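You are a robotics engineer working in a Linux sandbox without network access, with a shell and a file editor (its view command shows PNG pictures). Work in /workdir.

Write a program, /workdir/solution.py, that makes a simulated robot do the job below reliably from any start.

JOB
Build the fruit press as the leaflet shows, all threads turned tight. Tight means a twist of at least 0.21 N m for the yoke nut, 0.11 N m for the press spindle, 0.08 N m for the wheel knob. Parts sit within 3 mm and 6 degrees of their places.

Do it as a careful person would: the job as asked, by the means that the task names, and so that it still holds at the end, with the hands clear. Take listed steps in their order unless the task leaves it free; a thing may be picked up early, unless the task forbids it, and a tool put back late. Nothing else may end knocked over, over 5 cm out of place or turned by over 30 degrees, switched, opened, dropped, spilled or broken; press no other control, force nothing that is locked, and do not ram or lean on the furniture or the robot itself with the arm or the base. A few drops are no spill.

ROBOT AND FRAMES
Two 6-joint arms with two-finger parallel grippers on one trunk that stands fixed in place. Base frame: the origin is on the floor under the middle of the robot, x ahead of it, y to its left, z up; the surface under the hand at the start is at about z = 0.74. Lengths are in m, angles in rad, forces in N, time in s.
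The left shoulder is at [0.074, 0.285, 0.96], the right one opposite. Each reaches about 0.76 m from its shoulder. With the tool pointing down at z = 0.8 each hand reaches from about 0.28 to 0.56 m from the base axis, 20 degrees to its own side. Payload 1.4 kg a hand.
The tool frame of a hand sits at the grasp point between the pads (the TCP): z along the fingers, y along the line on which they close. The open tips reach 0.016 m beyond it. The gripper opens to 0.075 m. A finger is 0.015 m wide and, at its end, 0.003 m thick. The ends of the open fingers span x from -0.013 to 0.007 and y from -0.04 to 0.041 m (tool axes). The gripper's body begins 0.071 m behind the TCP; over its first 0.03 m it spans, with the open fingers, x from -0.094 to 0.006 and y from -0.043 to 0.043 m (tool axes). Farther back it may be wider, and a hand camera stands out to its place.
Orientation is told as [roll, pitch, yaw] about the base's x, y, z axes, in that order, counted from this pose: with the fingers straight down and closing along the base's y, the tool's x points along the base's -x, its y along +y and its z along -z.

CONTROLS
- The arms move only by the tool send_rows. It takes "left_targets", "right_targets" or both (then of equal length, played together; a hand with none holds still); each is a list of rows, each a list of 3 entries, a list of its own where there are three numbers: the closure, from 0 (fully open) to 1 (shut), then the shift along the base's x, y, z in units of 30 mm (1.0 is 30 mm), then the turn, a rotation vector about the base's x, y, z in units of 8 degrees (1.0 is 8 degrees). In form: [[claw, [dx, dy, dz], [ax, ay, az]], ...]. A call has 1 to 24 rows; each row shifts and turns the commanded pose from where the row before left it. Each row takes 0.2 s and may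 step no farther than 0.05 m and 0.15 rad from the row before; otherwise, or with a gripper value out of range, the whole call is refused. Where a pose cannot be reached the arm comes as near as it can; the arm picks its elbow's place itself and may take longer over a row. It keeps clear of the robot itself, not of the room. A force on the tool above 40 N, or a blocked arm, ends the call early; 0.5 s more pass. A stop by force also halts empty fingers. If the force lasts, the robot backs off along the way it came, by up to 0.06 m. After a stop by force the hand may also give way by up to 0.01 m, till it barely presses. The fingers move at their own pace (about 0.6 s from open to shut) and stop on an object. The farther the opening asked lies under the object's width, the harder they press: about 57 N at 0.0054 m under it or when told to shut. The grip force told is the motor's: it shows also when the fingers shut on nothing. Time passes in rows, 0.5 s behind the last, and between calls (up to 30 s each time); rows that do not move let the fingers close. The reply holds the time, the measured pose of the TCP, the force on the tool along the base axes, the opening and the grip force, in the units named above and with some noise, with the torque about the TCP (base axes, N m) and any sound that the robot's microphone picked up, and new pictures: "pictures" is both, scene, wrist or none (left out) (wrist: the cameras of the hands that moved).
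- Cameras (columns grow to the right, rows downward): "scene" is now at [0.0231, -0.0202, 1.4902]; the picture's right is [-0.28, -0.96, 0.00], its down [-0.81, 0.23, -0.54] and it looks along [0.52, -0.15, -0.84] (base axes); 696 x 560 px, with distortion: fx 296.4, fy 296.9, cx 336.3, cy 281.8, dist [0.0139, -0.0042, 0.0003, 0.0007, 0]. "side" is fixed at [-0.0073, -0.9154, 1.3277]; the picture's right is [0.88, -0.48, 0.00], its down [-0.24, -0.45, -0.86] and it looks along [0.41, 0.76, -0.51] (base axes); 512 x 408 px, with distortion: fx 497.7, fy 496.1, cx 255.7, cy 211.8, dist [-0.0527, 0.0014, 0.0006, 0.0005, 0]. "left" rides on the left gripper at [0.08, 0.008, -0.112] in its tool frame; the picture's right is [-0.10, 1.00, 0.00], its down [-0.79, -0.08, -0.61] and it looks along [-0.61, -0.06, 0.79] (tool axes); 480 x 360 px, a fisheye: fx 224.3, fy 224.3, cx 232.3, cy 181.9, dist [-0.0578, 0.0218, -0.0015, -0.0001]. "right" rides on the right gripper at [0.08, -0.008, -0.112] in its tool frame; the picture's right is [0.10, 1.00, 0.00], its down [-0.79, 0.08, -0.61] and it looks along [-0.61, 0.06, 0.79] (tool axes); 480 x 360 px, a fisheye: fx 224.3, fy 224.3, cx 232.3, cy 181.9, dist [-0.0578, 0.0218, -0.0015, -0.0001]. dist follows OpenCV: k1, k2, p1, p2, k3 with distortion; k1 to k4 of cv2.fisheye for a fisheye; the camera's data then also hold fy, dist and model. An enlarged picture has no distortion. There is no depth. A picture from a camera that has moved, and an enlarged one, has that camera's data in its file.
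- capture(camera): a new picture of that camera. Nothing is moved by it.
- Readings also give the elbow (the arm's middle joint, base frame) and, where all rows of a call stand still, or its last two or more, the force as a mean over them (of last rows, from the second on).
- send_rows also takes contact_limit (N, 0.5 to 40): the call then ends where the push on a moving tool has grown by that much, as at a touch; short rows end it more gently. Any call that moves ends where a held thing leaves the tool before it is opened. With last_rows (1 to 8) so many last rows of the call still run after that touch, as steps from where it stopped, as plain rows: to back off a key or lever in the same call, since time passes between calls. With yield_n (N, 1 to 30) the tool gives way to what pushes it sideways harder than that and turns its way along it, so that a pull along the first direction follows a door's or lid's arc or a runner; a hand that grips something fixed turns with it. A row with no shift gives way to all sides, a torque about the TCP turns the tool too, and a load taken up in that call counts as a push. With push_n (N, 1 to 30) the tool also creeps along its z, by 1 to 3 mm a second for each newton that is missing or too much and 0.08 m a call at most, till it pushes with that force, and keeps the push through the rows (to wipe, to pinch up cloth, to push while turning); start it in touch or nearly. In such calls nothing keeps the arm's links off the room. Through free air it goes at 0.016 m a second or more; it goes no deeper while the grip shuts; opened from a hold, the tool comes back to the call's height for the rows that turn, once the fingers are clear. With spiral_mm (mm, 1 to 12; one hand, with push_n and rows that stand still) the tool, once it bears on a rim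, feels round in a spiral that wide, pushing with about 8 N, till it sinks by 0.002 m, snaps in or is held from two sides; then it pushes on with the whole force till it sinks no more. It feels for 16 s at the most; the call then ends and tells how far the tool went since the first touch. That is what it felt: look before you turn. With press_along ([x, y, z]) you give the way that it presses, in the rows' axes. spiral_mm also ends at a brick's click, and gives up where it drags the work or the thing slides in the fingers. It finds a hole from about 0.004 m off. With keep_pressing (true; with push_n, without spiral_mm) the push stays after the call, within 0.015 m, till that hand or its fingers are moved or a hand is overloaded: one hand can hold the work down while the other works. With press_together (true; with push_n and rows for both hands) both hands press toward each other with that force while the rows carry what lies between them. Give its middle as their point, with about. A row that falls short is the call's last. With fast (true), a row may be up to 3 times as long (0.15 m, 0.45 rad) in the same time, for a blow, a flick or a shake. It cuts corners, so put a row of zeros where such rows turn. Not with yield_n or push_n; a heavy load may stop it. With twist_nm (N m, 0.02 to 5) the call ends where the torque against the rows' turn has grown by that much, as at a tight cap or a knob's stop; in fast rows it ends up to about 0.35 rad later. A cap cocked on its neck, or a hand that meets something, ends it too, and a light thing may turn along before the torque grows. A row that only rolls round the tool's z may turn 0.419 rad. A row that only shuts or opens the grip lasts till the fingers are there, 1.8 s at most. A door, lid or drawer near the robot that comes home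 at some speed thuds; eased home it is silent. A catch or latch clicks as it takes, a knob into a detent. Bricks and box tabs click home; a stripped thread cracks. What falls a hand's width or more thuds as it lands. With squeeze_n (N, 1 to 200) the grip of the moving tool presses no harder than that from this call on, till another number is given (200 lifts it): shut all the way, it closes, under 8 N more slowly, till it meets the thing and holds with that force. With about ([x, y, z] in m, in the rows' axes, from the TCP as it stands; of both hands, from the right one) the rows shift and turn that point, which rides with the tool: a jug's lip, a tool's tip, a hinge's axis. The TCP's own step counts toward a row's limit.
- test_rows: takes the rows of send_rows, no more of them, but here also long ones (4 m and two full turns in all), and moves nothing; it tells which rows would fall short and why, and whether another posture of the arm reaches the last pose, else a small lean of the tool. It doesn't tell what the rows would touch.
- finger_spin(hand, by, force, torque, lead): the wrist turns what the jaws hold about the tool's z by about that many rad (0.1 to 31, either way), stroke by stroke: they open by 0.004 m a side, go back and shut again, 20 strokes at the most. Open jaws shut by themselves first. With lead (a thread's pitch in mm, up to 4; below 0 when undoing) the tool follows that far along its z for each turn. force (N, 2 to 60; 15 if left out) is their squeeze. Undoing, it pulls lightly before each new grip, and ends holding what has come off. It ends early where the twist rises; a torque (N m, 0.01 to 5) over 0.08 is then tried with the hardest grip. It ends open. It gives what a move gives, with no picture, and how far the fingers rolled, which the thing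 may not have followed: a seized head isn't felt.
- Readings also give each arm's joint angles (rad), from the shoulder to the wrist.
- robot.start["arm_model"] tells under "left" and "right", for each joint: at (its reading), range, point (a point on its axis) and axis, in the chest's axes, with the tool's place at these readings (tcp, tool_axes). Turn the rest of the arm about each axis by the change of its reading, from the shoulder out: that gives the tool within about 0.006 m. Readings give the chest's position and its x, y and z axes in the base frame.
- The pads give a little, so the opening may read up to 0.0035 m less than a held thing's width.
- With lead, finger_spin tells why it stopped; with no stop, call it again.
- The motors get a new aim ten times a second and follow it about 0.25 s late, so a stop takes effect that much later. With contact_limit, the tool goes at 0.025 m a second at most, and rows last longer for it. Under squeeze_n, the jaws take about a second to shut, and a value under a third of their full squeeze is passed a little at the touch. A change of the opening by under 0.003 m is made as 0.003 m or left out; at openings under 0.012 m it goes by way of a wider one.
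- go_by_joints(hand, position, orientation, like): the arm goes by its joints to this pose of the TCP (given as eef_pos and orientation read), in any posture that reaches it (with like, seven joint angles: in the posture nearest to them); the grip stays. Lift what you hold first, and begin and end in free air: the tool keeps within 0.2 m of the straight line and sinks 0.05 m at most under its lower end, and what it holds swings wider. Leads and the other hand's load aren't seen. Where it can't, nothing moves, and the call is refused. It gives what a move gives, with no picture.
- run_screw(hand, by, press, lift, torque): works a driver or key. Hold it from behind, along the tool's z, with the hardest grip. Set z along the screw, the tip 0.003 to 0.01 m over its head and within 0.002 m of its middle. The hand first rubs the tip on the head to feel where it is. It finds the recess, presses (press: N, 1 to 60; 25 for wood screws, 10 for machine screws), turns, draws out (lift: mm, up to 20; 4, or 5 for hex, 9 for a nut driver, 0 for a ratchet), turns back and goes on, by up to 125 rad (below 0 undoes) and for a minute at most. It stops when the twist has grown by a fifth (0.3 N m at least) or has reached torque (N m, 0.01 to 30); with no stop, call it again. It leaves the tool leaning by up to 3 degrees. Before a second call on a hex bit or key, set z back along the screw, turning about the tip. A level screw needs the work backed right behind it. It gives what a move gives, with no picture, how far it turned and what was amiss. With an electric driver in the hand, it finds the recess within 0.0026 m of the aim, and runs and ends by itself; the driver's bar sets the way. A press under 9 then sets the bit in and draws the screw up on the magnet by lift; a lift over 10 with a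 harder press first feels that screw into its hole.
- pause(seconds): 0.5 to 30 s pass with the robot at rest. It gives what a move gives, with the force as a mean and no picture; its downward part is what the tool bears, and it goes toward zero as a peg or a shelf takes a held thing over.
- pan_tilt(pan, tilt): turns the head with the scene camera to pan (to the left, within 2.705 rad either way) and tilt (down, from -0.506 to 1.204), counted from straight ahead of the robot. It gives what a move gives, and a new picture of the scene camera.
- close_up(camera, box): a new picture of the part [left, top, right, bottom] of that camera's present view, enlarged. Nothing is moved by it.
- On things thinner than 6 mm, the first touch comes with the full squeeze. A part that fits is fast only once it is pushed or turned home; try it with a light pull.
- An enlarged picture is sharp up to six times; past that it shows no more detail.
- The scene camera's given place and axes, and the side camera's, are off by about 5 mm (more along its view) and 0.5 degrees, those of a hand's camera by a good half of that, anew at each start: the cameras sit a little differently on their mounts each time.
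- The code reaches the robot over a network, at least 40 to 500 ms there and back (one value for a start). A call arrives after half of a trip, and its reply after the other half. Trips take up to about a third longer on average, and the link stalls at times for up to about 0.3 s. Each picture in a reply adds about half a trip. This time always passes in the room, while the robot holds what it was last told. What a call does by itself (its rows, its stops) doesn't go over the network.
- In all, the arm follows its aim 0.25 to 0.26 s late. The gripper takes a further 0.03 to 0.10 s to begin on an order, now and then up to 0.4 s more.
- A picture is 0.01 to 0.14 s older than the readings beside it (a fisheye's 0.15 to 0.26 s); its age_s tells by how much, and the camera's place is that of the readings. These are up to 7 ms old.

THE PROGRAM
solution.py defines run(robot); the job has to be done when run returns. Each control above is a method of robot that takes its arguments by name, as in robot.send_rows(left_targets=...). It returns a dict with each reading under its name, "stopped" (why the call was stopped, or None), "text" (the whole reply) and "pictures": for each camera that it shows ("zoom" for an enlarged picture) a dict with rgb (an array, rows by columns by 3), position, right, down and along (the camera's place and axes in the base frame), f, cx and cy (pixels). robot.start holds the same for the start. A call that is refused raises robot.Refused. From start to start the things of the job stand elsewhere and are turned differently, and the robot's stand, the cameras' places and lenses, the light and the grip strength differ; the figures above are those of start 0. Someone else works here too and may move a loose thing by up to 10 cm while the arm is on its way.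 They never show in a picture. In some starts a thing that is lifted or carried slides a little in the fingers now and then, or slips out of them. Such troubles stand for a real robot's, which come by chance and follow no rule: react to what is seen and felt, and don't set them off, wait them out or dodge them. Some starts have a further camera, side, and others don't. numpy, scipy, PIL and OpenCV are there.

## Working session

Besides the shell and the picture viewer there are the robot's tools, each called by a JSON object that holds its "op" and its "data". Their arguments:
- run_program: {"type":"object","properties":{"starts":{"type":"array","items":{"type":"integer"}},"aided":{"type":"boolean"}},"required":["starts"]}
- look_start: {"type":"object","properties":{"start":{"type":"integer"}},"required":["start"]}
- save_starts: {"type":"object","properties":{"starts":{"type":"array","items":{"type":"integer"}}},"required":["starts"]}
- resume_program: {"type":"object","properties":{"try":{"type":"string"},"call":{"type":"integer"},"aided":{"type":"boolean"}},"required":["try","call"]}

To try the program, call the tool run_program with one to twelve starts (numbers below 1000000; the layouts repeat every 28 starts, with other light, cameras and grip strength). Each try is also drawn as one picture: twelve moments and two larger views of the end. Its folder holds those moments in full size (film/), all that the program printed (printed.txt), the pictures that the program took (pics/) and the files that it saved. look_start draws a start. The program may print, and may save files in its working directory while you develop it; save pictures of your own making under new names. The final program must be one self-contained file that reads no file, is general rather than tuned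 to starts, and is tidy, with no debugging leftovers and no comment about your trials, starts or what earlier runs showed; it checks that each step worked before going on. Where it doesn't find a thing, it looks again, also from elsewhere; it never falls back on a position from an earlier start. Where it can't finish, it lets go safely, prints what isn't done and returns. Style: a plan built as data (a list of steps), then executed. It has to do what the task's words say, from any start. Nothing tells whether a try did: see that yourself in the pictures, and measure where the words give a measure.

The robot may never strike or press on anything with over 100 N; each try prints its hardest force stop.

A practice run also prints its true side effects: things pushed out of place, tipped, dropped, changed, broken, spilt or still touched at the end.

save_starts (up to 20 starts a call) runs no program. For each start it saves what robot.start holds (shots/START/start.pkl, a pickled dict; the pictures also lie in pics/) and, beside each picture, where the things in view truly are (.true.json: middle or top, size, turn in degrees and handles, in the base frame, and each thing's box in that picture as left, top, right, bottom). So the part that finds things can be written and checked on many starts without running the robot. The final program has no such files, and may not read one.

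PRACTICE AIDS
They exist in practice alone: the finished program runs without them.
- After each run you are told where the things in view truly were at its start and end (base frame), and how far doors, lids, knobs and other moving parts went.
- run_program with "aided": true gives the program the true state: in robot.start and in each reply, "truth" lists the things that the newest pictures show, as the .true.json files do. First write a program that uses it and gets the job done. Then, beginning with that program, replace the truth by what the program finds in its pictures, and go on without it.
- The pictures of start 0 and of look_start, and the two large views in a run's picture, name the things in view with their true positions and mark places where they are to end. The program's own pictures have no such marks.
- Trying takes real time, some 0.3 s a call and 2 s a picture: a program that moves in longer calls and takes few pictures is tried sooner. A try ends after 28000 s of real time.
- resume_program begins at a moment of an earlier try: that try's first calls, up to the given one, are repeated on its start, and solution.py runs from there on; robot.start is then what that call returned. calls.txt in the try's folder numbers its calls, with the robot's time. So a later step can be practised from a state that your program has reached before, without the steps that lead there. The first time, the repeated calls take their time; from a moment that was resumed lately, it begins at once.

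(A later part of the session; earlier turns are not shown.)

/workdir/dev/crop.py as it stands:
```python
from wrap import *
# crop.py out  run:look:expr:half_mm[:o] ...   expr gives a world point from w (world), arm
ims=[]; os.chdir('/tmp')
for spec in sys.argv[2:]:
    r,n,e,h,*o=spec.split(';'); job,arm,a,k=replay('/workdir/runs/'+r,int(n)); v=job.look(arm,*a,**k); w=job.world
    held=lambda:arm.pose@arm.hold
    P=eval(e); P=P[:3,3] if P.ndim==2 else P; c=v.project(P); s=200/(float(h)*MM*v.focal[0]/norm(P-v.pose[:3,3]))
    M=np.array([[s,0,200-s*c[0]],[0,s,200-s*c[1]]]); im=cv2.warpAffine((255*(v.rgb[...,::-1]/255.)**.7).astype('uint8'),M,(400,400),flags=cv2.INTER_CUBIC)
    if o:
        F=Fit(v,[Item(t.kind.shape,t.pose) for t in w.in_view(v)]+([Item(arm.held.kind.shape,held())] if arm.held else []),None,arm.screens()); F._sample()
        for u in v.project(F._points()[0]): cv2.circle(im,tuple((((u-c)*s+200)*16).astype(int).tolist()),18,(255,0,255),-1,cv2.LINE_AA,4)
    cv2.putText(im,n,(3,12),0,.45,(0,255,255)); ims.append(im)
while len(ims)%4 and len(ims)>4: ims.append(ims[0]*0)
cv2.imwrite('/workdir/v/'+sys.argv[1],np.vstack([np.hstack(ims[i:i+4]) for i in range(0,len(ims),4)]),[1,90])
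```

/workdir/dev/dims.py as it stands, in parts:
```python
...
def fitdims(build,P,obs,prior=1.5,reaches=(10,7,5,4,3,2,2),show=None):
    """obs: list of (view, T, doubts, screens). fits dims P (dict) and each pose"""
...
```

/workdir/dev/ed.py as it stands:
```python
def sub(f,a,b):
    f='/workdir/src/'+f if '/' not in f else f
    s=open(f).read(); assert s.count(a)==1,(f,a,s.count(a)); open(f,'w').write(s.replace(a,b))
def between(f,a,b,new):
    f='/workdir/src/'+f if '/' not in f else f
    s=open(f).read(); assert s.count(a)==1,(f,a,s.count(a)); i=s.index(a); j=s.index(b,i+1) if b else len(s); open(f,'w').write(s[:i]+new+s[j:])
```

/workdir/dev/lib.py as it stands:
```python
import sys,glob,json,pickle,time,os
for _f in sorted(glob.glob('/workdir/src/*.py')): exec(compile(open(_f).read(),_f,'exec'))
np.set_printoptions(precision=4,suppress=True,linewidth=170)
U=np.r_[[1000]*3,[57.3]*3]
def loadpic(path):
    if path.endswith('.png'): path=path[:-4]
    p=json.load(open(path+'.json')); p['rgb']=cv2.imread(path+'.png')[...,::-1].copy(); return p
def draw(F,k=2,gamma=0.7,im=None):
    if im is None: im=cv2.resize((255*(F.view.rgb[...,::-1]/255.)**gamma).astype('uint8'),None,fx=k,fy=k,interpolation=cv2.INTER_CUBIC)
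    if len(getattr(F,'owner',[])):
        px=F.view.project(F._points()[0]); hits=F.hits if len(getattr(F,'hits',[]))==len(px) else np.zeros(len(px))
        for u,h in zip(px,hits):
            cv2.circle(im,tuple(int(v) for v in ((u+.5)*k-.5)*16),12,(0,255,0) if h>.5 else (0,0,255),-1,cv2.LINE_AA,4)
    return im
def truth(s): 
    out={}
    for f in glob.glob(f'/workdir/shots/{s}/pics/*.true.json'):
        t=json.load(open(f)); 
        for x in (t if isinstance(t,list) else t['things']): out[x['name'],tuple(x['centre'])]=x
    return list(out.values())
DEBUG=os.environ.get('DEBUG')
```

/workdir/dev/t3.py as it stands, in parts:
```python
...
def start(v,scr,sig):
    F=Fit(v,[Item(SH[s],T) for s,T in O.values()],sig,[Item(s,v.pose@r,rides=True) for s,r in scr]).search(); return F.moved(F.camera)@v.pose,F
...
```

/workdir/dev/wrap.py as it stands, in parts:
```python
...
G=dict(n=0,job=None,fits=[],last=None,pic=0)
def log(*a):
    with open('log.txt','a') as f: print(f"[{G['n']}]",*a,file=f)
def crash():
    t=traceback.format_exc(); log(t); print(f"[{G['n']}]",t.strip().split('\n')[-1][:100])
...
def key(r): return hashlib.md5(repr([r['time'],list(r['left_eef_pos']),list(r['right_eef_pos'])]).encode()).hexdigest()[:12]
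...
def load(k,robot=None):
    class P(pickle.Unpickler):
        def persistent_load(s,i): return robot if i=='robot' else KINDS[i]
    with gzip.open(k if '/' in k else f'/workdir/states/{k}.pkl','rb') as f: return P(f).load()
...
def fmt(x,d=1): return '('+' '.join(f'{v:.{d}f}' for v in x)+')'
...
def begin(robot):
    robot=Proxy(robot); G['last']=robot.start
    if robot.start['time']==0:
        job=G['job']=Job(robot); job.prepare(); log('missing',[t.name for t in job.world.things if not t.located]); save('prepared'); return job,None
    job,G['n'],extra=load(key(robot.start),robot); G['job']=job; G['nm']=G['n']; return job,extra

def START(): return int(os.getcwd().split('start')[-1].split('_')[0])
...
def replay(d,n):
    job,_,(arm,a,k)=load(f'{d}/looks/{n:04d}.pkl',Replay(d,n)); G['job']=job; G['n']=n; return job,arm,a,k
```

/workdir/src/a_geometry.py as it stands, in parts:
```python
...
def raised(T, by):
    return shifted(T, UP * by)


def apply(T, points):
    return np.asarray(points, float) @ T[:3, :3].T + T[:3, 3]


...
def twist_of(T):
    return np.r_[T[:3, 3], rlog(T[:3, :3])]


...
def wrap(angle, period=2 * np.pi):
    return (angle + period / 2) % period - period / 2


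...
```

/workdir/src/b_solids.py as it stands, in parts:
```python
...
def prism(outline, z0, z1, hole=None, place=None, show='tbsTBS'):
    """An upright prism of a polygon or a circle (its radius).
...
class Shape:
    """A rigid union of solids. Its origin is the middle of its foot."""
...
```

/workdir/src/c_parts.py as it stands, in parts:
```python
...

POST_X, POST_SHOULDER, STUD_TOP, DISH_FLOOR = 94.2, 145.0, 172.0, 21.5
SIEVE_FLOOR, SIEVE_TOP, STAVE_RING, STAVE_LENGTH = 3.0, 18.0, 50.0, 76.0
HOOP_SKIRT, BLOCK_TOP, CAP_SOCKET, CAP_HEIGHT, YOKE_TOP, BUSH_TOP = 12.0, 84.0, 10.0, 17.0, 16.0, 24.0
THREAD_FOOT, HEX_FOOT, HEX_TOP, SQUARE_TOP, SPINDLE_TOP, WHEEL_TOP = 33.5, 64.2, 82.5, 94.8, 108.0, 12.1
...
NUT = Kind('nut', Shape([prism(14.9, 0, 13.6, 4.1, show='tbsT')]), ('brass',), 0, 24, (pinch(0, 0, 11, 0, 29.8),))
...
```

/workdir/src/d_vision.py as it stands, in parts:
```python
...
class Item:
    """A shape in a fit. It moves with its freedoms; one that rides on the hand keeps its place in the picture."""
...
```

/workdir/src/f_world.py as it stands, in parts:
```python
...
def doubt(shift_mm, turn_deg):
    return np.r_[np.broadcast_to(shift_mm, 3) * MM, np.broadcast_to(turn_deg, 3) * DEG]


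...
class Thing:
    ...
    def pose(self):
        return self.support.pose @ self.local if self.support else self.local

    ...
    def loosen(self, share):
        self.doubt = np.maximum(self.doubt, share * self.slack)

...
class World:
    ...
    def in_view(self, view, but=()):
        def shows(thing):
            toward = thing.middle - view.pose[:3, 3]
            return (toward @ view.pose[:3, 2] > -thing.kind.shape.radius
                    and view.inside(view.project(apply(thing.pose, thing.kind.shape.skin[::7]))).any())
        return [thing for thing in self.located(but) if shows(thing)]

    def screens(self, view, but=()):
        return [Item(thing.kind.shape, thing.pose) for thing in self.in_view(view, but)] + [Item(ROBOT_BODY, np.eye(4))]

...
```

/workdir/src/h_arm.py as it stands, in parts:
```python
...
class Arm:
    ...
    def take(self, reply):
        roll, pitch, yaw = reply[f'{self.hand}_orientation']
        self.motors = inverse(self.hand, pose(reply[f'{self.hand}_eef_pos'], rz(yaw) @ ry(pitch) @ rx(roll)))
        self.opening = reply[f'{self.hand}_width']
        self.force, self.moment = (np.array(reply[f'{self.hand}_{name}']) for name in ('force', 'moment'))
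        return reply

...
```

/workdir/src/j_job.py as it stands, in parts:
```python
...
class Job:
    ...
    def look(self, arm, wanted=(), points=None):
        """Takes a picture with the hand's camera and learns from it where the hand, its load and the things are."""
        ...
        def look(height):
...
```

```bash
cd /workdir; ls; ls v | head -50; python3 - <<'E'
import json
t=json.load(open('shots/3/pics/000_scene.true.json'))
t=t if isinstance(t,list) else t['things']
for x in t:
    if 'stave' not in x['name'] or x['name'].endswith('1'): print({k:v for k,v in x.items() if k!='box'})
E
cat runs/018_start3/printed.txt | tail -20; ls runs/018_start3
```

```text
dev
mont.py
pics
runs
shots
solution.py
src
start0
states
v
a.jpg
a.png
b.png
d1.png
d2.png
d3.png
m0.png
m1.png
m10.png
m11.png
m12.png
m13.png
m14.png
m15.png
m16.png
m17.png
m18.png
m19.png
m2.png
m3.png
m4.png
m5.png
m6.png
m7.png
m8.png
m9.png
s0.png
s1.png
s10.png
s11.png
s12.png
s13.png
s14.png
s15.png
s16.png
s17.png
s18.png
s19.png
s2.png
s3.png
s4.png
s5.png
s6.png
s7.png
s8.png
s9.png
{'name': 'press base', 'centre': [0.52, -0.077, 0.826], 'size': [0.22, 0.185, 0.172], 'yaw': -108.0, 'tilt': 0, 'foot_top_z': [0.74, 0.912]}
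{'name': 'sieve base', 'centre': [0.502, 0.156, 0.749], 'size': [0.121, 0.121, 0.018], 'yaw': -109.0, 'tilt': 0, 'foot_top_z': [0.74, 0.758]}
{'name': 'top hoop', 'centre': [0.753, 0.199, 0.747], 'size': [0.117, 0.123, 0.015], 'yaw': -138.0, 'tilt': 0, 'foot_top_z': [0.74, 0.755]}
{'name': 'press block', 'centre': [0.579, -0.389, 0.782], 'size': [0.081, 0.081, 0.084], 'yaw': 125.0, 'tilt': 0, 'foot_top_z': [0.74, 0.824]}
{'name': 'thrust cap', 'centre': [0.341, -0.133, 0.748], 'size': [0.035, 0.035, 0.017], 'yaw': -67.0, 'tilt': 0, 'foot_top_z': [0.74, 0.757]}
{'name': 'press yoke', 'centre': [0.425, -0.323, 0.752], 'size': [0.214, 0.026, 0.024], 'yaw': -106.0, 'tilt': 0, 'foot_top_z': [0.74, 0.764]}
[250] KeyError: 'no screwing yet'
calls.txt
film
film.png
log.txt
looks
ov
pics
printed.txt
solution.py
```

```bash
cd /workdir; sed -n '/^\[233\]/,$p' runs/018_start3/log.txt | head -40; tail -5 runs/018_start3/calls.txt | cut -c1-300
```

```text
[233]  r rows7 z216 lag (5.6 2.9 15.3) (1.1 -2.0 -0.0) F (-0 -1 -1) M (0.05 -0.01 0.01) w46.0
[234]  LOOK r corr (-0.2 0.1 0.9) (0.2 -0.0 0.1) base:518/80/76(0.4 1.2 0.0) yoke:505/64/50(0.5 3.1 -2.1) sieve:765/74/72 wheel:194/72/63 0.4s
[234] PLACED yoke (-1.5 -0.0 -2.1 2.0 -1.8 0.3)
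[234] STEP screw the first nut tight
[234] CARRY first nut right tilt 0/0 gaps 10/10 cost 1.3 to press base (-94 0 161)
[234] STATE carry 273954f8b9bd call 233 t 475.5
[236]  r rows28 z58 lag (3.9 0.7 13.5) (-2.1 -0.6 0.1) F (1 -0 -0) M (0.00 0.07 -0.02) w49.9
[237]  LOOK r corr (2.5 -0.5 3.1) (0.1 -0.5 -0.6) holder:214/89/86 spindle:151/47/45 rack:150/55/44 nut:81/81/80 0.2s
[238]  LOOK r corr (-0.3 -0.1 -0.1) (-0.0 0.0 -0.1) nut:160/68/64(-0.3 0.4 0.0) holder:181/86/81 knob:105/49/30 0.1s
[239]  r rows9 z42 lag (0.7 0.4 2.1) (-0.4 -0.0 0.0) F (0 0 1) M (-0.01 -0.01 0.00) w49.9
[240]  LOOK r corr (0.4 -0.5 -0.5) (-0.1 -0.1 0.1) nut:159/69/66(-0.0 -0.5 0.0) holder:113/81/78 knob:90/43/21 0.1s
[241]  r rows6 z23 lag (1.2 1.3 2.4) (-0.1 -0.2 0.1) F (0 -0 1) M (-0.03 0.02 -0.03) w49.9
[242]  r rows1 z23 lag (-0.7 -0.0 -0.5) (-0.1 0.1 0.0) F (-2 0 1) M (0.01 0.02 -0.04) w28.4
[242] STATE put 2fe08a5a6174 call 242 t 492.8
[243]  r rows7 z131 lag (-2.5 -1.0 -2.4) (0.0 0.6 -0.1) F (-1 1 -2) M (0.02 -0.07 -0.03) w28.4
[245]  r rows27 z207 lag (-2.5 1.3 -3.8) (-0.1 0.7 -0.2) F (1 -0 1) M (-0.01 0.03 -0.01) w28.4
[246]  LOOK r corr (-2.4 2.2 -1.6) (-0.6 0.5 0.5) base:495/67/64(-0.2 0.4 0.0) sieve:649/73/68 yoke:610/84/75 rack:125/88/87 held 133/56/54 d(1.8 0.4 -0.3 -0.4 2.3 0.1) 0.4s
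[247]  r rows13 z201 lag (0.3 -0.9 0.1) (-0.2 0.1 -0.0) F (1 1 -0) M (0.00 0.01 -0.04) w28.4
[248]  LOOK r corr (-0.2 -0.6 0.0) (0.0 -0.1 -0.0) base:530/71/65(0.2 -0.3 0.0) sieve:704/74/69 yoke:560/80/71 block:133/75/72 held 131/52/49 d(0.3 -0.1 -0.1 -0.1 -0.3 0.0) 0.3s
[249]  r rows11 z194 lag (0.2 0.7 1.5) (0.1 -0.3 -0.0) F (0 2 3) M (0.00 0.04 0.02) w28.4
[250]  r rows2 z194 lag (0.1 0.8 1.5) (0.1 -0.3 -0.0) F (0 1 2) M (-0.02 0.00 -0.02) w28.4
[250] STATE screw 8cd8158067e1 call 250 t 512.3
[250] Traceback (most recent call last):
  File "solution.py", line 10, in run
    log('STEP',step.text); job.do(step)
                           ~~~~~~^^^^^^
  File "/workdir/src/j_job.py", line 307, in do
    self.persist(attempt)
    ~~~~~~~~~~~~^^^^^^^^^
  File "/workdir/src/j_job.py", line 281, in persist
    if action():
       ~~~~~~^^
  File "/workdir/src/j_job.py", line 305, in attempt
    self.carry(thing, self.planner.move(thing, free))
    ~~~~~~~~~~^^^^^^^^^^^^^^^^^^^^^^^^^^^^^^^^^^^^^^^
  File "/workdir/dev/wrap.py", line 40, in g
    r=f(s,*a,**k)
  File "/workdir/src/j_job.py", line 206, in carry
    self.put(thing, move)
    ~~~~~~~~^^^^^^^^^^^^^
246 502.9 s close_up
247 506.9 s send_rows
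248 507.3 s close_up
249 510.9 s send_rows
250 512.3 s send_rows
```

```bash
cd /workdir; export OMP_NUM_THREADS=1 OPENBLAS_NUM_THREADS=1; python3 - <<'E'
import sys; sys.path.insert(0,'dev')
from lib import *
seen=set()
for x in truth(3):
    if x['name'] not in seen: print({k:v for k,v in x.items() if k!='box'})
    seen.add(x['name'])
E
cd dev; python3 crop.py a.jpg "018_start3;238;w.nuts[0].middle;25" "018_start3;240;w.nuts[0].middle;25" "018_start3;240;w.knob.middle;25" "018_start3;248;apply(w.base.pose,[-.0942,0,.172]);30" "018_start3;238;w.nuts[0].middle;25;o" "018_start3;246;apply(w.base.pose,[-.0942,0,.165]);25" "018_start3;238;w.spindle.middle;60" "018_start3;248;apply(w.base.pose,[0,0,.165]);30" && echo ok
```

```text
{'name': 'press base', 'centre': [0.52, -0.077, 0.826], 'size': [0.22, 0.185, 0.172], 'yaw': -108.0, 'tilt': 0, 'foot_top_z': [0.74, 0.912]}
{'name': 'sieve base', 'centre': [0.502, 0.156, 0.749], 'size': [0.121, 0.121, 0.018], 'yaw': -109.0, 'tilt': 0, 'foot_top_z': [0.74, 0.758]}
{'name': 'beech stave', 'centre': [0.323, -0.235, 0.786], 'size': [0.008, 0.024, 0.076], 'yaw': -17.0, 'tilt': 0, 'foot_top_z': [0.748, 0.824]}
{'name': 'top hoop', 'centre': [0.753, 0.199, 0.747], 'size': [0.117, 0.123, 0.015], 'yaw': -138.0, 'tilt': 0, 'foot_top_z': [0.74, 0.755]}
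{'name': 'press block', 'centre': [0.579, -0.389, 0.782], 'size': [0.081, 0.081, 0.084], 'yaw': 125.0, 'tilt': 0, 'foot_top_z': [0.74, 0.824]}
{'name': 'thrust cap', 'centre': [0.341, -0.133, 0.748], 'size': [0.035, 0.035, 0.017], 'yaw': -67.0, 'tilt': 0, 'foot_top_z': [0.74, 0.757]}
{'name': 'press yoke', 'centre': [0.425, -0.323, 0.752], 'size': [0.214, 0.026, 0.024], 'yaw': -106.0, 'tilt': 0, 'foot_top_z': [0.74, 0.764]}
ok
```

View /workdir/v/a.jpg

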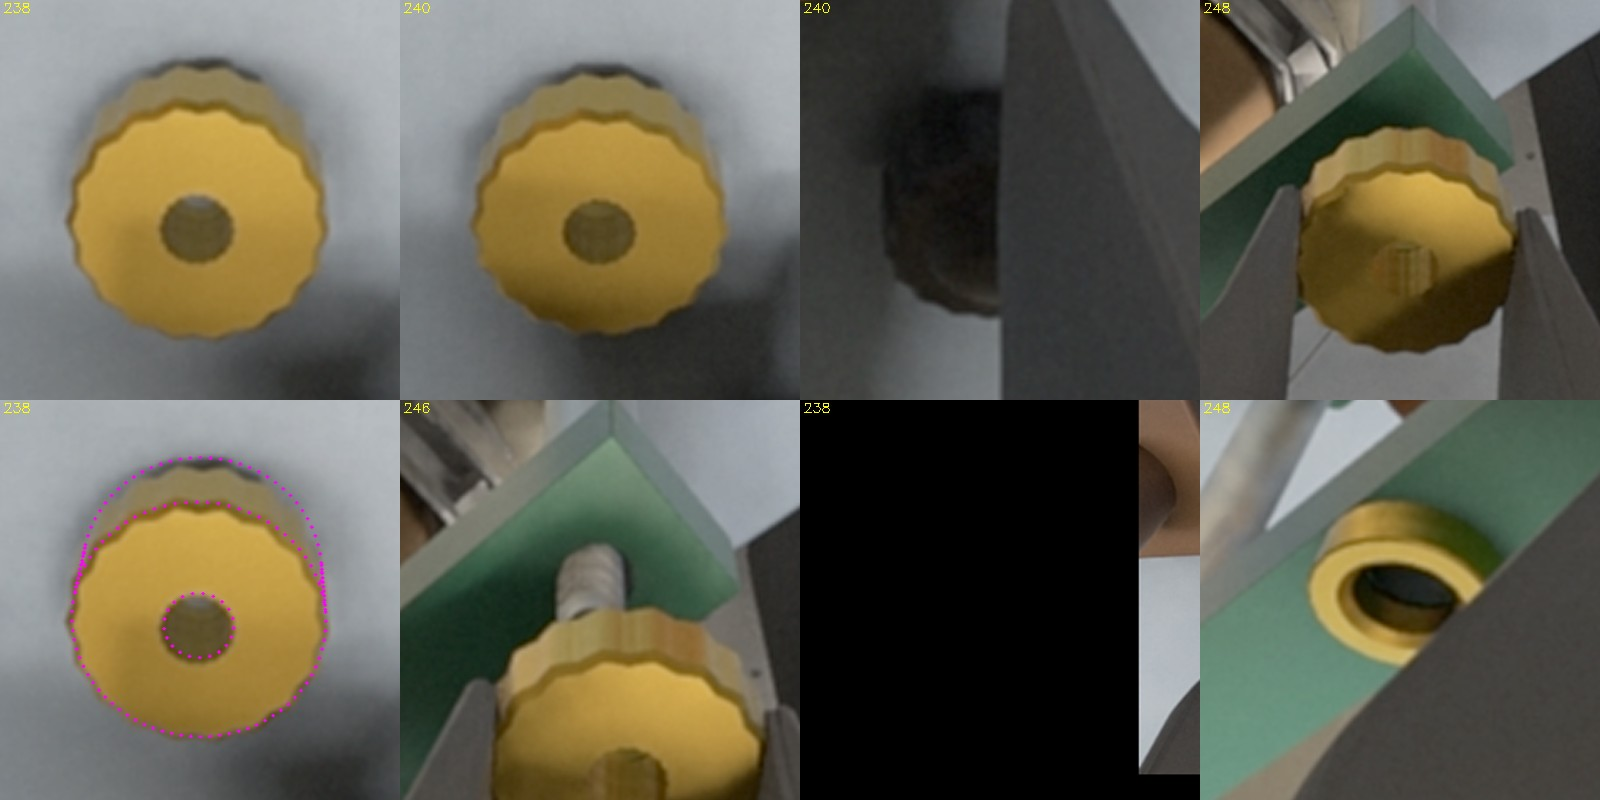

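```bash
cd /workdir; export OMP_NUM_THREADS=1 OPENBLAS_NUM_THREADS=1; python3 - <<'E'
import sys; sys.path.insert(0,'dev')
from lib import *
import collections
S=collections.defaultdict(set)
for s in range(20):
  for x in truth(s):
    S[x['name']].add((tuple(x['size']),tuple(x.get('foot_top_z',()))))
for k,v in S.items(): print(k,sorted(v)[:4])
E
ls pics start0/pics shots/3/pics; ls runs/00[2-9]_start0/pics | head -80
```

```text
press base [((0.22, 0.185, 0.172), (0.74, 0.912))]
sieve base [((0.121, 0.121, 0.018), (0.74, 0.758))]
beech stave [((0.008, 0.024, 0.076), (0.748, 0.824))]
top hoop [((0.117, 0.123, 0.015), (0.74, 0.755))]
press block [((0.081, 0.081, 0.084), (0.74, 0.824))]
thrust cap [((0.035, 0.035, 0.017), (0.74, 0.757))]
press yoke [((0.214, 0.026, 0.024), (0.74, 0.764))]
pics:

shots/3/pics:
000_left.json
000_left.png
000_left.true.json
000_right.json
000_right.png
000_right.true.json
000_scene.json
000_scene.png
000_scene.true.json
000_side.json
000_side.png
000_side.true.json

start0/pics:
000_left.json
000_left.png
000_right.json
000_right.png
000_scene.json
000_scene.png
000_side.json
000_side.png
runs/002_start0/pics:
000_left.json
000_left.png
000_right.json
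000_right.png
000_scene.json
000_scene.png
000_side.json
000_side.png
001_zoom.json
001_zoom.png
002_zoom.json
002_zoom.png
003_zoom.json
003_zoom.png
004_zoom.json
004_zoom.png
005_zoom.json
005_zoom.png
006_zoom.json
006_zoom.png

runs/003_start0/pics:
000_left.json
000_left.png
000_right.json
000_right.png
000_scene.json
000_scene.png
000_side.json
000_side.png
054_left.json
054_left.png
054_right.json
054_right.png
054_scene.json
054_scene.png
055_zoom.json
055_zoom.png
056_zoom.json
056_zoom.png
057_zoom.json
057_zoom.png
058_zoom.json
058_zoom.png
059_zoom.json
059_zoom.png
060_zoom.json
060_zoom.png
061_zoom.json
061_zoom.png

runs/004_start0/pics:
000_left.json
000_left.png
000_right.json
000_right.png
000_scene.json
000_scene.png
000_side.json
000_side.png
003_right.json
003_right.png
004_zoom.json
004_zoom.png
007_right.json
007_right.png
008_zoom.json
008_zoom.png
011_right.json
011_right.png
012_zoom.json
012_zoom.png
014_right.json
014_right.png
015_zoom.json
015_zoom.png
019_right.json
019_right.png
020_zoom.json
```

```bash
cd /workdir/dev; python3 - <<'E'
from ed import *
sub('c_parts.py',"94.2, 145.0, 172.0, 21.5","94.2, 142.0, 172.0, 22.0")
sub('c_parts.py',"12.0, 84.0, 10.0, 17.0, 16.0, 24.0","12.0, 84.0, 13.5, 17.0, 16.0, 24.0")
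E
cd ..; cat > solution.py <<'E'
import sys
sys.path.insert(0,'/workdir/dev')
from wrap import *
def run(robot):
    try:
        job,(arm,grasp,place)=begin(robot); R=arm.robot; w=job.world; nut=arm.held
        log('nut at',fmt(twist_of(inv(w.base.pose)@arm.pose@arm.hold)*U),fmt(np.degrees(arm.motors)))
        T=arm.pose@arm.hold; nut.put(T,w.base,doubt((.6,.6,2),2)); arm.held=None
        for k in range(7):
            r=arm.take(R.finger_spin(hand='right',by=6.28,force=15,torque=0.3,lead=1.5))
            log('SPIN',r['time'],[k for k in r if 'left' not in k and 'right' not in k],fmt(twist_of(inv(w.base.pose)@arm.pose)*U),fmt(np.degrees(arm.motors)),arm.opening,arm.force,arm.moment)
            nut.loosen(1); job.look(arm,[nut],np.vstack([apply(nut.pose,NUT.shape.skin),apply(raised(nut.pose,-.015),NUT.shape.skin)]))
            log('nut',fmt(twist_of(nut.local)*U),'yoke',fmt(twist_of(w.yoke.local)*U))
    except Exception: crash()
E
```

```text
(no output)
```

{"op": "resume_program", "data": {"try": "018_start3", "call": 250}}

```text
start 3: the program ran to its end; ended at 512 s after 0 calls; force stops 0; side effects: fp nut0 is still touched; picture: runs/019_start3/film.png
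truly, at the start (base frame, m): press base middle [0.52, -0.077, 0.826], turned -108.0 degrees; sieve base middle [0.502, 0.156, 0.749], turned -109.0 degrees; beech stave middle [0.323, -0.235, 0.786], turned -17.0 degrees; beech stave middle [0.307, -0.288, 0.786], turned -17.0 degrees; beech stave middle [0.291, -0.341, 0.786], turned -17.0 degrees; beech stave middle [0.275, -0.393, 0.786], turned -17.0 degrees; beech stave middle [0.259, -0.446, 0.786], turned -17.0 degrees; beech stave middle [0.376, -0.252, 0.786], turned -17.0 degrees; beech stave middle [0.36, -0.304, 0.786], turned -17.0 degrees; beech stave middle [0.344, -0.357, 0.786], turned -17.0 degrees; beech stave middle [0.328, -0.41, 0.786], turned -17.0 degrees; beech stave middle [0.313, -0.462, 0.786], turned -17.0 degrees; top hoop middle [0.753, 0.199, 0.747], turned -138.0 degrees; press block middle [0.579, -0.389, 0.782], turned 125.0 degrees; thrust cap middle [0.341, -0.133, 0.748], turned -67.0 degrees; press yoke middle [0.425, -0.323, 0.752], turned -106.0 degrees
truly, at the end (base frame, m): press base middle [0.366, -0.075, 0.826], turned -106.0 degrees; sieve base middle [0.378, -0.078, 0.771], turned -142.0 degrees; beech stave middle [0.323, -0.235, 0.786], turned -17.0 degrees; beech stave middle [0.307, -0.288, 0.786], turned -17.0 degrees; beech stave middle [0.291, -0.341, 0.786], turned -17.0 degrees; beech stave middle [0.275, -0.393, 0.786], turned -17.0 degrees; beech stave middle [0.259, -0.446, 0.786], turned -17.0 degrees; beech stave middle [0.376, -0.252, 0.786], turned -17.0 degrees; beech stave middle [0.36, -0.304, 0.786], turned -17.0 degrees; beech stave middle [0.344, -0.357, 0.786], turned -17.0 degrees; beech stave middle [0.328, -0.41, 0.786], turned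 -17.0 degrees; beech stave middle [0.313, -0.462, 0.786], turned -17.0 degrees; top hoop middle [0.753, 0.199, 0.747], turned -138.0 degrees; press block middle [0.379, -0.077, 0.807], turned 172.0 degrees; thrust cap middle [0.378, -0.077, 0.844], turned -111.0 degrees; press yoke middle [0.377, -0.078, 0.894], turned 74.0 degrees
[0] FileNotFoundError: [Errno 2] No such file or directory: '/workdir/states/2aaf7768aaa1.pkl'
```

```bash
cd /workdir; cat runs/019_start3/calls.txt | tail -3; ls runs/019_start3 runs/019_start3/pics | head -30; cat runs/019_start3/log.txt; cat runs/019_start3/pics/000_right.json; ls states | wc -l; du -sh states runs
```

```text
248 507.3 s close_up
249 510.9 s send_rows
250 512.3 s send_rows
runs/019_start3:
calls.txt
film
film.png
log.txt
printed.txt
solution.py
[0] Traceback (most recent call last):
  File "solution.py", line 6, in run
    job,(arm,grasp,place)=begin(robot); R=arm.robot; w=job.world; nut=arm.held
                          ~~~~~^^^^^^^
  File "/workdir/dev/wrap.py", line 81, in begin
    job,G['n'],extra=load(key(robot.start),robot); G['job']=job; G['nm']=G['n']; return job,extra
                     ~~~~^^^^^^^^^^^^^^^^^^^^^^^^
  File "/workdir/dev/wrap.py", line 35, in load
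    with gzip.open(k if '/' in k else f'/workdir/states/{k}.pkl','rb') as f: return P(f).load()
         ~~~~~~~~~^^^^^^^^^^^^^^^^^^^^^^^^^^^^^^^^^^^^^^^^^^^^^^^^^^^^
    binary_file = GzipFile(filename, gz_mode, compresslevel)
    fileobj = self.myfileobj = builtins.open(filename, mode or 'rb')
                               ~~~~~~~~~~~~~^^^^^^^^^^^^^^^^^^^^^^^^
FileNotFoundError: [Errno 2] No such file or directory: '/workdir/states/2aaf7768aaa1.pkl'

123
39M	states
879M	runsls: cannot access 'runs/019_start3/pics': No such file or directory
cat: runs/019_start3/pics/000_right.json: No such file or directory
```

```bash
cd /workdir/dev; python3 - <<'E'
from ed import *
sub('/workdir/dev/wrap.py',"""    job,G['n'],extra=load(key(robot.start),robot); G['job']=job; G['nm']=G['n']; return job,extra
""","""    k=key(robot.start)
    if not os.path.exists(f'/workdir/states/{k}.pkl'):
        c=[(abs(float(l.split()[-1])-robot.start['time']),-int(f.split('/')[-2][:3]),l.split()[3]) for f in glob.glob(f'/workdir/runs/*_start{START()}/log.txt') for l in open(f) if '] STATE' in l]
        k=min(c)[2]; log('nearest state',min(c))
    job,G['n'],extra=load(k,robot); G['job']=job; G['nm']=G['n']
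    for a in job.arms:
        m=a.motors; a.take(robot.start); log('resumed',fmt(np.degrees(a.motors-m),2))
    return job,extra
""")
E
```

```text
(no output)
```

{"op": "resume_program", "data": {"try": "018_start3", "call": 250}}

```text
start 3: the program ran to its end; ended at 678 s after 14 calls; force stops 0; side effects: none; picture: runs/020_start3/film.png
truly, at the start (base frame, m): press base middle [0.52, -0.077, 0.826], turned -108.0 degrees; sieve base middle [0.502, 0.156, 0.749], turned -109.0 degrees; beech stave middle [0.323, -0.235, 0.786], turned -17.0 degrees; beech stave middle [0.307, -0.288, 0.786], turned -17.0 degrees; beech stave middle [0.291, -0.341, 0.786], turned -17.0 degrees; beech stave middle [0.275, -0.393, 0.786], turned -17.0 degrees; beech stave middle [0.259, -0.446, 0.786], turned -17.0 degrees; beech stave middle [0.376, -0.252, 0.786], turned -17.0 degrees; beech stave middle [0.36, -0.304, 0.786], turned -17.0 degrees; beech stave middle [0.344, -0.357, 0.786], turned -17.0 degrees; beech stave middle [0.328, -0.41, 0.786], turned -17.0 degrees; beech stave middle [0.313, -0.462, 0.786], turned -17.0 degrees; top hoop middle [0.753, 0.199, 0.747], turned -138.0 degrees; press block middle [0.579, -0.389, 0.782], turned 125.0 degrees; thrust cap middle [0.341, -0.133, 0.748], turned -67.0 degrees; press yoke middle [0.425, -0.323, 0.752], turned -106.0 degrees
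truly, at the end (base frame, m): press base middle [0.366, -0.075, 0.826], turned -106.0 degrees; sieve base middle [0.378, -0.078, 0.771], turned -142.0 degrees; beech stave middle [0.323, -0.235, 0.786], turned -17.0 degrees; beech stave middle [0.307, -0.288, 0.786], turned -17.0 degrees; beech stave middle [0.291, -0.341, 0.786], turned -17.0 degrees; beech stave middle [0.275, -0.393, 0.786], turned -17.0 degrees; beech stave middle [0.259, -0.446, 0.786], turned -17.0 degrees; beech stave middle [0.376, -0.252, 0.786], turned -17.0 degrees; beech stave middle [0.36, -0.304, 0.786], turned -17.0 degrees; beech stave middle [0.344, -0.357, 0.786], turned -17.0 degrees; beech stave middle [0.328, -0.41, 0.786], turned -17.0 degrees; beech stave middle [0.313, -0.462, 0.786], turned -17.0 degrees; top hoop middle [0.753, 0.199, 0.747], turned -138.0 degrees; press block middle [0.379, -0.077, 0.807], turned 172.0 degrees; thrust cap middle [0.378, -0.077, 0.844], turned -111.0 degrees; press yoke middle [0.377, -0.077, 0.894], turned 74.0 degrees
```

```bash
cd /workdir; cut -c1-420 runs/020_start3/log.txt
```

```text
[0] nearest state (0.0, -18, '8cd8158067e1')
[250] resumed (0.02 -0.11 0.21 0.60 0.34 0.15)
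[250] resumed (0.04 -0.00 -0.02 0.02 0.00 -0.04)
[250] nut at (-93.2 0.2 170.5 -0.3 -0.2 -0.1) (30.0 13.6 99.4 69.8 2.0 91.7)
[251] TEXT None fingers rolled: 6.283 | strokes: 3
[251] SPIN 551.7 ['stopped', 'text', 'time', 'chest position', 'chest axes', 'head pan, tilt', 'fingers rolled', 'strokes', 'pictures'] (-90.8 -3.1 181.7 0.6 2.1 -131.3) (16.2 18.6 96.4 69.3 0.6 -71.0) 0.075 [0.8 0.4 1.2] [-0.02  0.    0.05]
[252]  LOOK r corr (1.0 -1.2 1.8) (0.2 -0.2 -0.0) nut:159/59/53(1.1 -2.2 -5.3) base:437/74/71 rack:336/81/54 yoke:256/94/89 0.4s
[252] nut (-95.2 -0.7 165.3 2.7 -0.6 -0.1) yoke (-0.3 0.7 141.9 1.4 -0.1 179.8)
[253] TEXT None fingers rolled: 6.283 | strokes: 3
[253] SPIN 617.6 ['stopped', 'text', 'time', 'chest position', 'chest axes', 'head pan, tilt', 'fingers rolled', 'strokes', 'pictures'] (-92.3 -4.1 175.5 0.9 1.6 -127.8) (16.3 19.4 97.2 67.6 0.6 -67.6) 0.075 [ 1.  -0.2  0.9] [-0.02  0.05  0.  ]
[254]  LOOK r corr (0.1 0.1 0.5) (-0.0 0.0 -0.1) nut:159/62/58(1.1 -0.6 -3.0) base:414/70/61 rack:307/82/69 yoke:233/93/71 0.3s
[254] nut (-95.5 -2.0 162.2 0.9 -0.8 -0.1) yoke (-0.3 0.8 142.0 1.3 -0.0 179.7)
[255] TEXT the force on the tool changed by as much as was asked; the commanded pose is now the measured one stopped: the force on the tool changed by as much as was asked; the commanded pose is now the measured one | fingers rolled: 0.0 | strokes: 0
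[255] SPIN 659.7 ['stopped', 'text', 'time', 'chest position', 'chest axes', 'head pan, tilt', 'fingers rolled', 'strokes', 'pictures'] (-99.2 -38.1 194.9 1.4 0.0 -23.0) (22.4 29.6 78.0 76.3 0.9 31.5) 0.075 [-2.5 -0.8 -0.2] [0.01 0.01 0.01]
[256]  LOOK r corr (0.9 2.2 -2.2) (0.3 -0.1 0.1) nut:151/51/49(-1.8 -1.1 5.1) sieve:668/62/57 base:622/78/74 rack:150/74/60 0.3s
[256] nut (-95.6 -1.0 167.5 -0.7 -13.6 -0.2) yoke (-0.2 0.7 141.9 1.2 -0.1 180.0)
[257] TEXT the jaws are shut, and hold nothing fingers rolled: 0.0 | strokes: 0 | stopped: the jaws are shut, and hold nothing
[257] SPIN 667.5 ['stopped', 'text', 'time', 'chest position', 'chest axes', 'head pan, tilt', 'fingers rolled', 'strokes', 'pictures'] (-95.2 -39.9 193.8 1.4 -0.5 -23.2) (22.4 29.9 77.2 76.6 0.9 31.2) 0.0009 [-0.1 -0.9 -0.4] [-0.03 -0.01 -0.01]
[258]  LOOK r corr (-0.3 -0.1 -0.3) (-0.1 0.1 0.1) nut:132/63/57(0.0 0.5 -0.2) sieve:550/62/59 base:528/74/71 yoke:279/74/70 0.3s
[258] nut (-95.1 -0.9 167.3 -0.1 -15.4 -0.2) yoke (-0.2 0.7 141.8 -1.1 0.1 -179.9)
[259] TEXT the jaws are shut, and hold nothing fingers rolled: 0.0 | strokes: 0 | stopped: the jaws are shut, and hold nothing
[259] SPIN 670.9 ['stopped', 'text', 'time', 'chest position', 'chest axes', 'head pan, tilt', 'fingers rolled', 'strokes', 'pictures'] (-95.5 -39.7 193.5 1.4 -0.3 -23.1) (22.4 29.9 77.2 76.6 0.9 31.2) 0.0009 [-1.1 -0.1  0.4] [-0.05 -0.02  0.  ]
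[260]  LOOK r corr (0.0 0.1 0.1) (-0.0 -0.0 0.0) nut:133/62/57(0.1 0.3 -0.2) sieve:552/64/61 base:533/74/70 yoke:283/73/69 0.3s
[260] nut (-94.8 -1.1 167.1 -0.7 -16.4 -0.3) yoke (-0.2 0.8 141.7 -1.0 0.2 -179.8)
[261] TEXT the jaws are shut, and hold nothing fingers rolled: 0.0 | strokes: 0 | stopped: the jaws are shut, and hold nothing
[261] SPIN 674.2 ['stopped', 'text', 'time', 'chest position', 'chest axes', 'head pan, tilt', 'fingers rolled', 'strokes', 'pictures'] (-95.5 -39.8 193.6 1.3 -0.3 -23.0) (22.4 29.9 77.2 76.6 0.9 31.2) 0.0009 [-0.9  0.9 -0.7] [-0.01  0.02 -0.02]
[262]  LOOK r corr (-0.1 0.1 0.1) (-0.0 -0.0 0.0) nut:133/60/56(0.0 0.0 0.0) sieve:553/64/60 base:535/74/70 yoke:283/73/70 0.3s
[262] nut (-94.7 -1.1 167.2 -1.1 -16.5 -0.3) yoke (-0.2 0.9 141.7 -0.9 0.2 -179.8)
[263] TEXT the jaws are shut, and hold nothing fingers rolled: 0.0 | strokes: 0 | stopped: the jaws are shut, and hold nothing
[263] SPIN 677.5 ['stopped', 'text', 'time', 'chest position', 'chest axes', 'head pan, tilt', 'fingers rolled', 'strokes', 'pictures'] (-95.5 -39.9 193.7 1.3 -0.3 -23.0) (22.3 29.9 77.1 76.6 0.9 31.2) 0.0009 [-0.1  0.4  0.1] [-0.03 -0.02 -0.02]
[264]  LOOK r corr (-0.1 0.0 0.1) (-0.0 -0.0 0.0) nut:132/62/58(-0.0 0.1 -0.1) sieve:554/64/60 base:536/74/70 yoke:283/73/69 0.3s
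[264] nut (-94.6 -1.1 167.1 -0.9 -16.8 -0.3) yoke (-0.1 1.0 141.7 -0.8 0.2 -179.7)
```

```bash
cd /workdir/dev; export OMP_NUM_THREADS=1 OPENBLAS_NUM_THREADS=1; python3 crop.py a.jpg "020_start3;252;w.nuts[0].middle;35" "020_start3;254;w.nuts[0].middle;35" "020_start3;256;w.nuts[0].middle;35" "020_start3;264;w.nuts[0].middle;35" "020_start3;252;w.nuts[0].middle;35;o" "020_start3;254;w.nuts[0].middle;35;o" "020_start3;256;w.nuts[0].middle;35;o" "020_start3;264;w.nuts[0].middle;35;o" && ls ../runs/020_start3/film
```

```text
00_511s.png
01_511s.png
02_552s.png
03_552s.png
04_552s.png
05_618s.png
06_618s.png
07_660s.png
08_660s.png
09_660s.png
10_678s.png
11_678s.png
```

View /workdir/v/a.jpg

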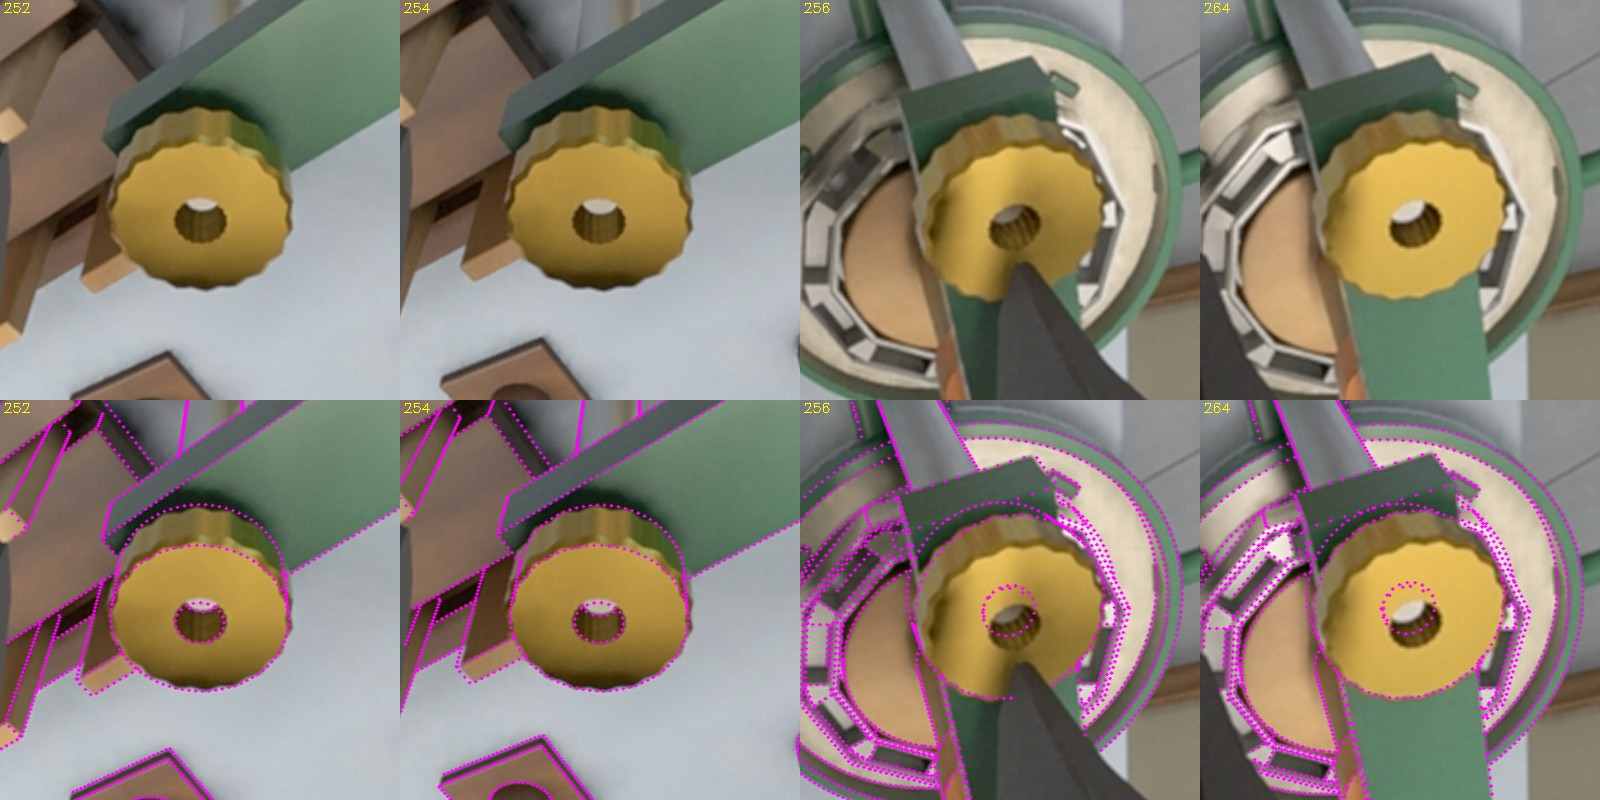

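```bash
cd /workdir/dev; export OMP_NUM_THREADS=1 OPENBLAS_NUM_THREADS=1; cat >> dims.py <<'E'
def obs_from(run,n,expr,dd):
    import wrap; d=os.getcwd(); os.chdir('/tmp')
    job,arm,a,k=wrap.replay('/workdir/runs/'+run,n); v=job.look(arm,*a,**k); w=job.world; os.chdir(d)
    t=eval(expr); T=arm.pose@arm.hold if t is arm.held else t.pose
    scr=arm.screens()+[Item(o.kind.shape,o.pose) for o in w.in_view(v) if o is not t]
    return (v,T,dd,scr)
E
cat > q6.py <<'E'
from wrap import *
from dims import *
def build(R,R2,h,z0,r):
    return Shape([prism(R,z0,h-1,show='bs'),prism(R2,h-1,h,r,show='tT')])
tb=doubt((2,2,.3),.2); hd=doubt((2,.5,2),(1,2,.1))
obs=[obs_from('018_start3',n,'w.nuts[0]',tb) for n in (237,238,240)]+[obs_from('018_start3',n,'w.nuts[0]',hd) for n in (246,248)]+[obs_from('020_start3',n,'w.nuts[0]',doubt(2,.5)) for n in (252,254)]
fitdims(build,dict(R=14.9,R2=14.3,h=13,z0=.5,r=4.1),obs,prior=1.0,reaches=(6,5,4,4,4,4,4),show='/workdir/v/a.jpg')
E
python3 q6.py; grep -h "LOOK.*knob\|LOOK.*spindle" ../runs/018_*/log.txt | cut -c1-170 | head -40
```

```text
R=14.9(0.1) R2=14.8(0.1) h=12.7(0.5) z0=1.3(0.6) r=4.3(0.0) [np.float32(0.83), np.float32(0.69), np.float32(0.65), np.float32(0.6), np.float32(0.6), np.float32(0.69), np.float32(0.65)]
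[19]  LOOK r corr (0.1 0.2 -0.9) (0.0 -0.2 0.1) cap:160/82/75(0.1 0.6 0.0) rack:186/82/78 knob:172/60/55 nut:32/87/82 0.1s
[33]  LOOK r corr (2.3 -1.6 0.6) (-0.7 -0.5 -0.1) base:251/71/67 rack:111/84/66 block:94/88/86 knob:86/58/51 0.1s
[34]  LOOK r corr (0.2 -0.2 0.1) (-0.0 -0.0 -0.0) knob:171/57/53(0.2 0.6 0.0) nut:32/49/40 0.1s
[45]  LOOK r corr (-0.3 -0.1 -1.9) (-0.3 0.1 -0.1) knob:171/63/60(-0.5 -1.2 0.0) sieve:396/73/69 nut:123/69/64 0.2s
[49]  LOOK r corr (0.0 0.1 -0.5) (-0.0 -0.1 -0.1) base:1320/77/72(-0.1 0.2 0.0) hoop:147/79/67 knob:87/72/65 sieve:25/0/0 0.2s
[73]  LOOK r corr (1.0 1.3 -0.8) (0.3 -0.2 0.2) base:992/74/62(2.5 1.1 0.0) sieve:415/69/61 knob:82/59/58 0.2s
[77]  LOOK r corr (0.1 0.0 -0.6) (0.1 -0.1 0.0) base:1096/75/66(0.1 0.3 0.0) sieve:272/72/65 knob:43/67/49 0.2s
[93]  LOOK r corr (-0.5 0.7 0.1) (0.3 0.2 -0.6) base:1123/77/68(1.1 -0.1 0.0) sieve:327/71/63 knob:65/56/44 0.2s
[96]  LOOK r corr (-0.4 -1.9 -0.3) (-0.4 -0.0 -0.1) sieve:1033/65/62 base:344/75/68 knob:87/79/72 nut:81/72/65 0.2s
[140]  LOOK r corr (0.2 -0.2 -0.8) (-0.5 -0.1 -0.0) base:1684/75/70(0.4 0.2 0.0) sieve:1071/78/71 10:60/71/68 knob:59/76/72 held 196/69/67 d(0.4 0.1 -0.2 -0.3 0.0 -0.2) 0
[144]  LOOK r corr (0.5 -0.3 0.4) (-0.0 -0.1 -0.0) base:1280/76/67(0.2 0.0 0.0) sieve:2095/80/75 10:194/72/70 knob:24/43/33 held 196/72/70 d(-0.1 0.1 0.0 -0.1 -0.0 0.2) 0
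[309]  LOOK l corr (2.5 -1.5 -5.1) (0.8 1.2 -0.2) hoop:372/75/63 block:84/72/67 spindle:38/48/35 holder:27/72/68 0.1s
[21]  LOOK r corr (0.3 0.1 1.0) (-0.4 0.0 0.1) base:823/68/64 sieve:230/40/13 hoop:95/77/62 knob:58/71/64 0.2s
[45]  LOOK r corr (-0.5 0.2 1.6) (0.4 0.2 -0.1) base:331/70/57 yoke:236/97/94 knob:141/51/44 block:111/92/90 held 116/55/53 d(1.1 0.4 -0.1 -0.4 1.1 0.2) 0.2s
[50]  LOOK r corr (-0.1 0.6 -0.3) (-0.1 0.2 0.1) nut:160/52/50(-3.6 -0.7 0.0) base:395/69/51 yoke:265/98/96 knob:173/41/39 0.2s
[53]  LOOK r corr (0.8 -0.4 -0.9) (-0.0 -0.0 0.1) base:299/74/71 nut:79/78/74 yoke:48/80/67 knob:44/66/62 0.2s
[127]  LOOK r corr (-0.3 1.9 4.6) (0.6 -0.2 -0.2) block:256/85/81 knob:58/73/67 nut:35/54/45 holder:19/88/73 0.1s
[145]  LOOK r corr (1.8 2.0 1.3) (0.5 -0.7 -0.1) yoke:253/88/74 rack:213/82/77 7:191/75/69 spindle:150/49/47 0.2s
[161]  LOOK r corr (-0.8 1.8 1.3) (0.3 0.2 -0.2) rack:310/87/49 spindle:269/30/25 yoke:227/82/79 holder:147/73/68 0.3s
[174]  LOOK r corr (1.2 1.2 -1.9) (1.0 -0.0 -0.0) yoke:398/64/51(-2.4 0.1 0.0) base:29/77/76 knob:17/50/36 0.1s
[237]  LOOK r corr (2.5 -0.5 3.1) (0.1 -0.5 -0.6) holder:214/89/86 spindle:151/47/45 rack:150/55/44 nut:81/81/80 0.2s
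[238]  LOOK r corr (-0.3 -0.1 -0.1) (-0.0 0.0 -0.1) nut:160/68/64(-0.3 0.4 0.0) holder:181/86/81 knob:105/49/30 0.1s
[240]  LOOK r corr (0.4 -0.5 -0.5) (-0.1 -0.1 0.1) nut:159/69/66(-0.0 -0.5 0.0) holder:113/81/78 knob:90/43/21 0.1s
[40]  LOOK r corr (-0.2 -0.5 -0.2) (0.1 0.2 0.0) block:501/88/82(-0.4 0.0 0.0) yoke:325/84/81 holder:167/86/77 knob:80/78/75 0.1s
[77]  LOOK r corr (-0.3 0.5 1.6) (0.2 -0.4 0.1) yoke:393/87/83 rack:329/85/62 spindle:112/46/40 1:112/77/74 0.2s
```

```bash
cd /workdir/dev; export OMP_NUM_THREADS=1 OPENBLAS_NUM_THREADS=1; python3 crop.py a.jpg "018_start0;34;w.knob.middle;22" "018_start0;45;w.knob.middle;22" "018_start3;50;w.knob.middle;22" "018_start3;161;w.spindle.middle;70" "018_start0;34;w.knob.middle;22;o" "018_start3;145;w.spindle.middle;70" "018_start3;237;w.spindle.middle;70" "018_start3;161;w.spindle.middle;70;o" && echo ok
```

```text
ok
```

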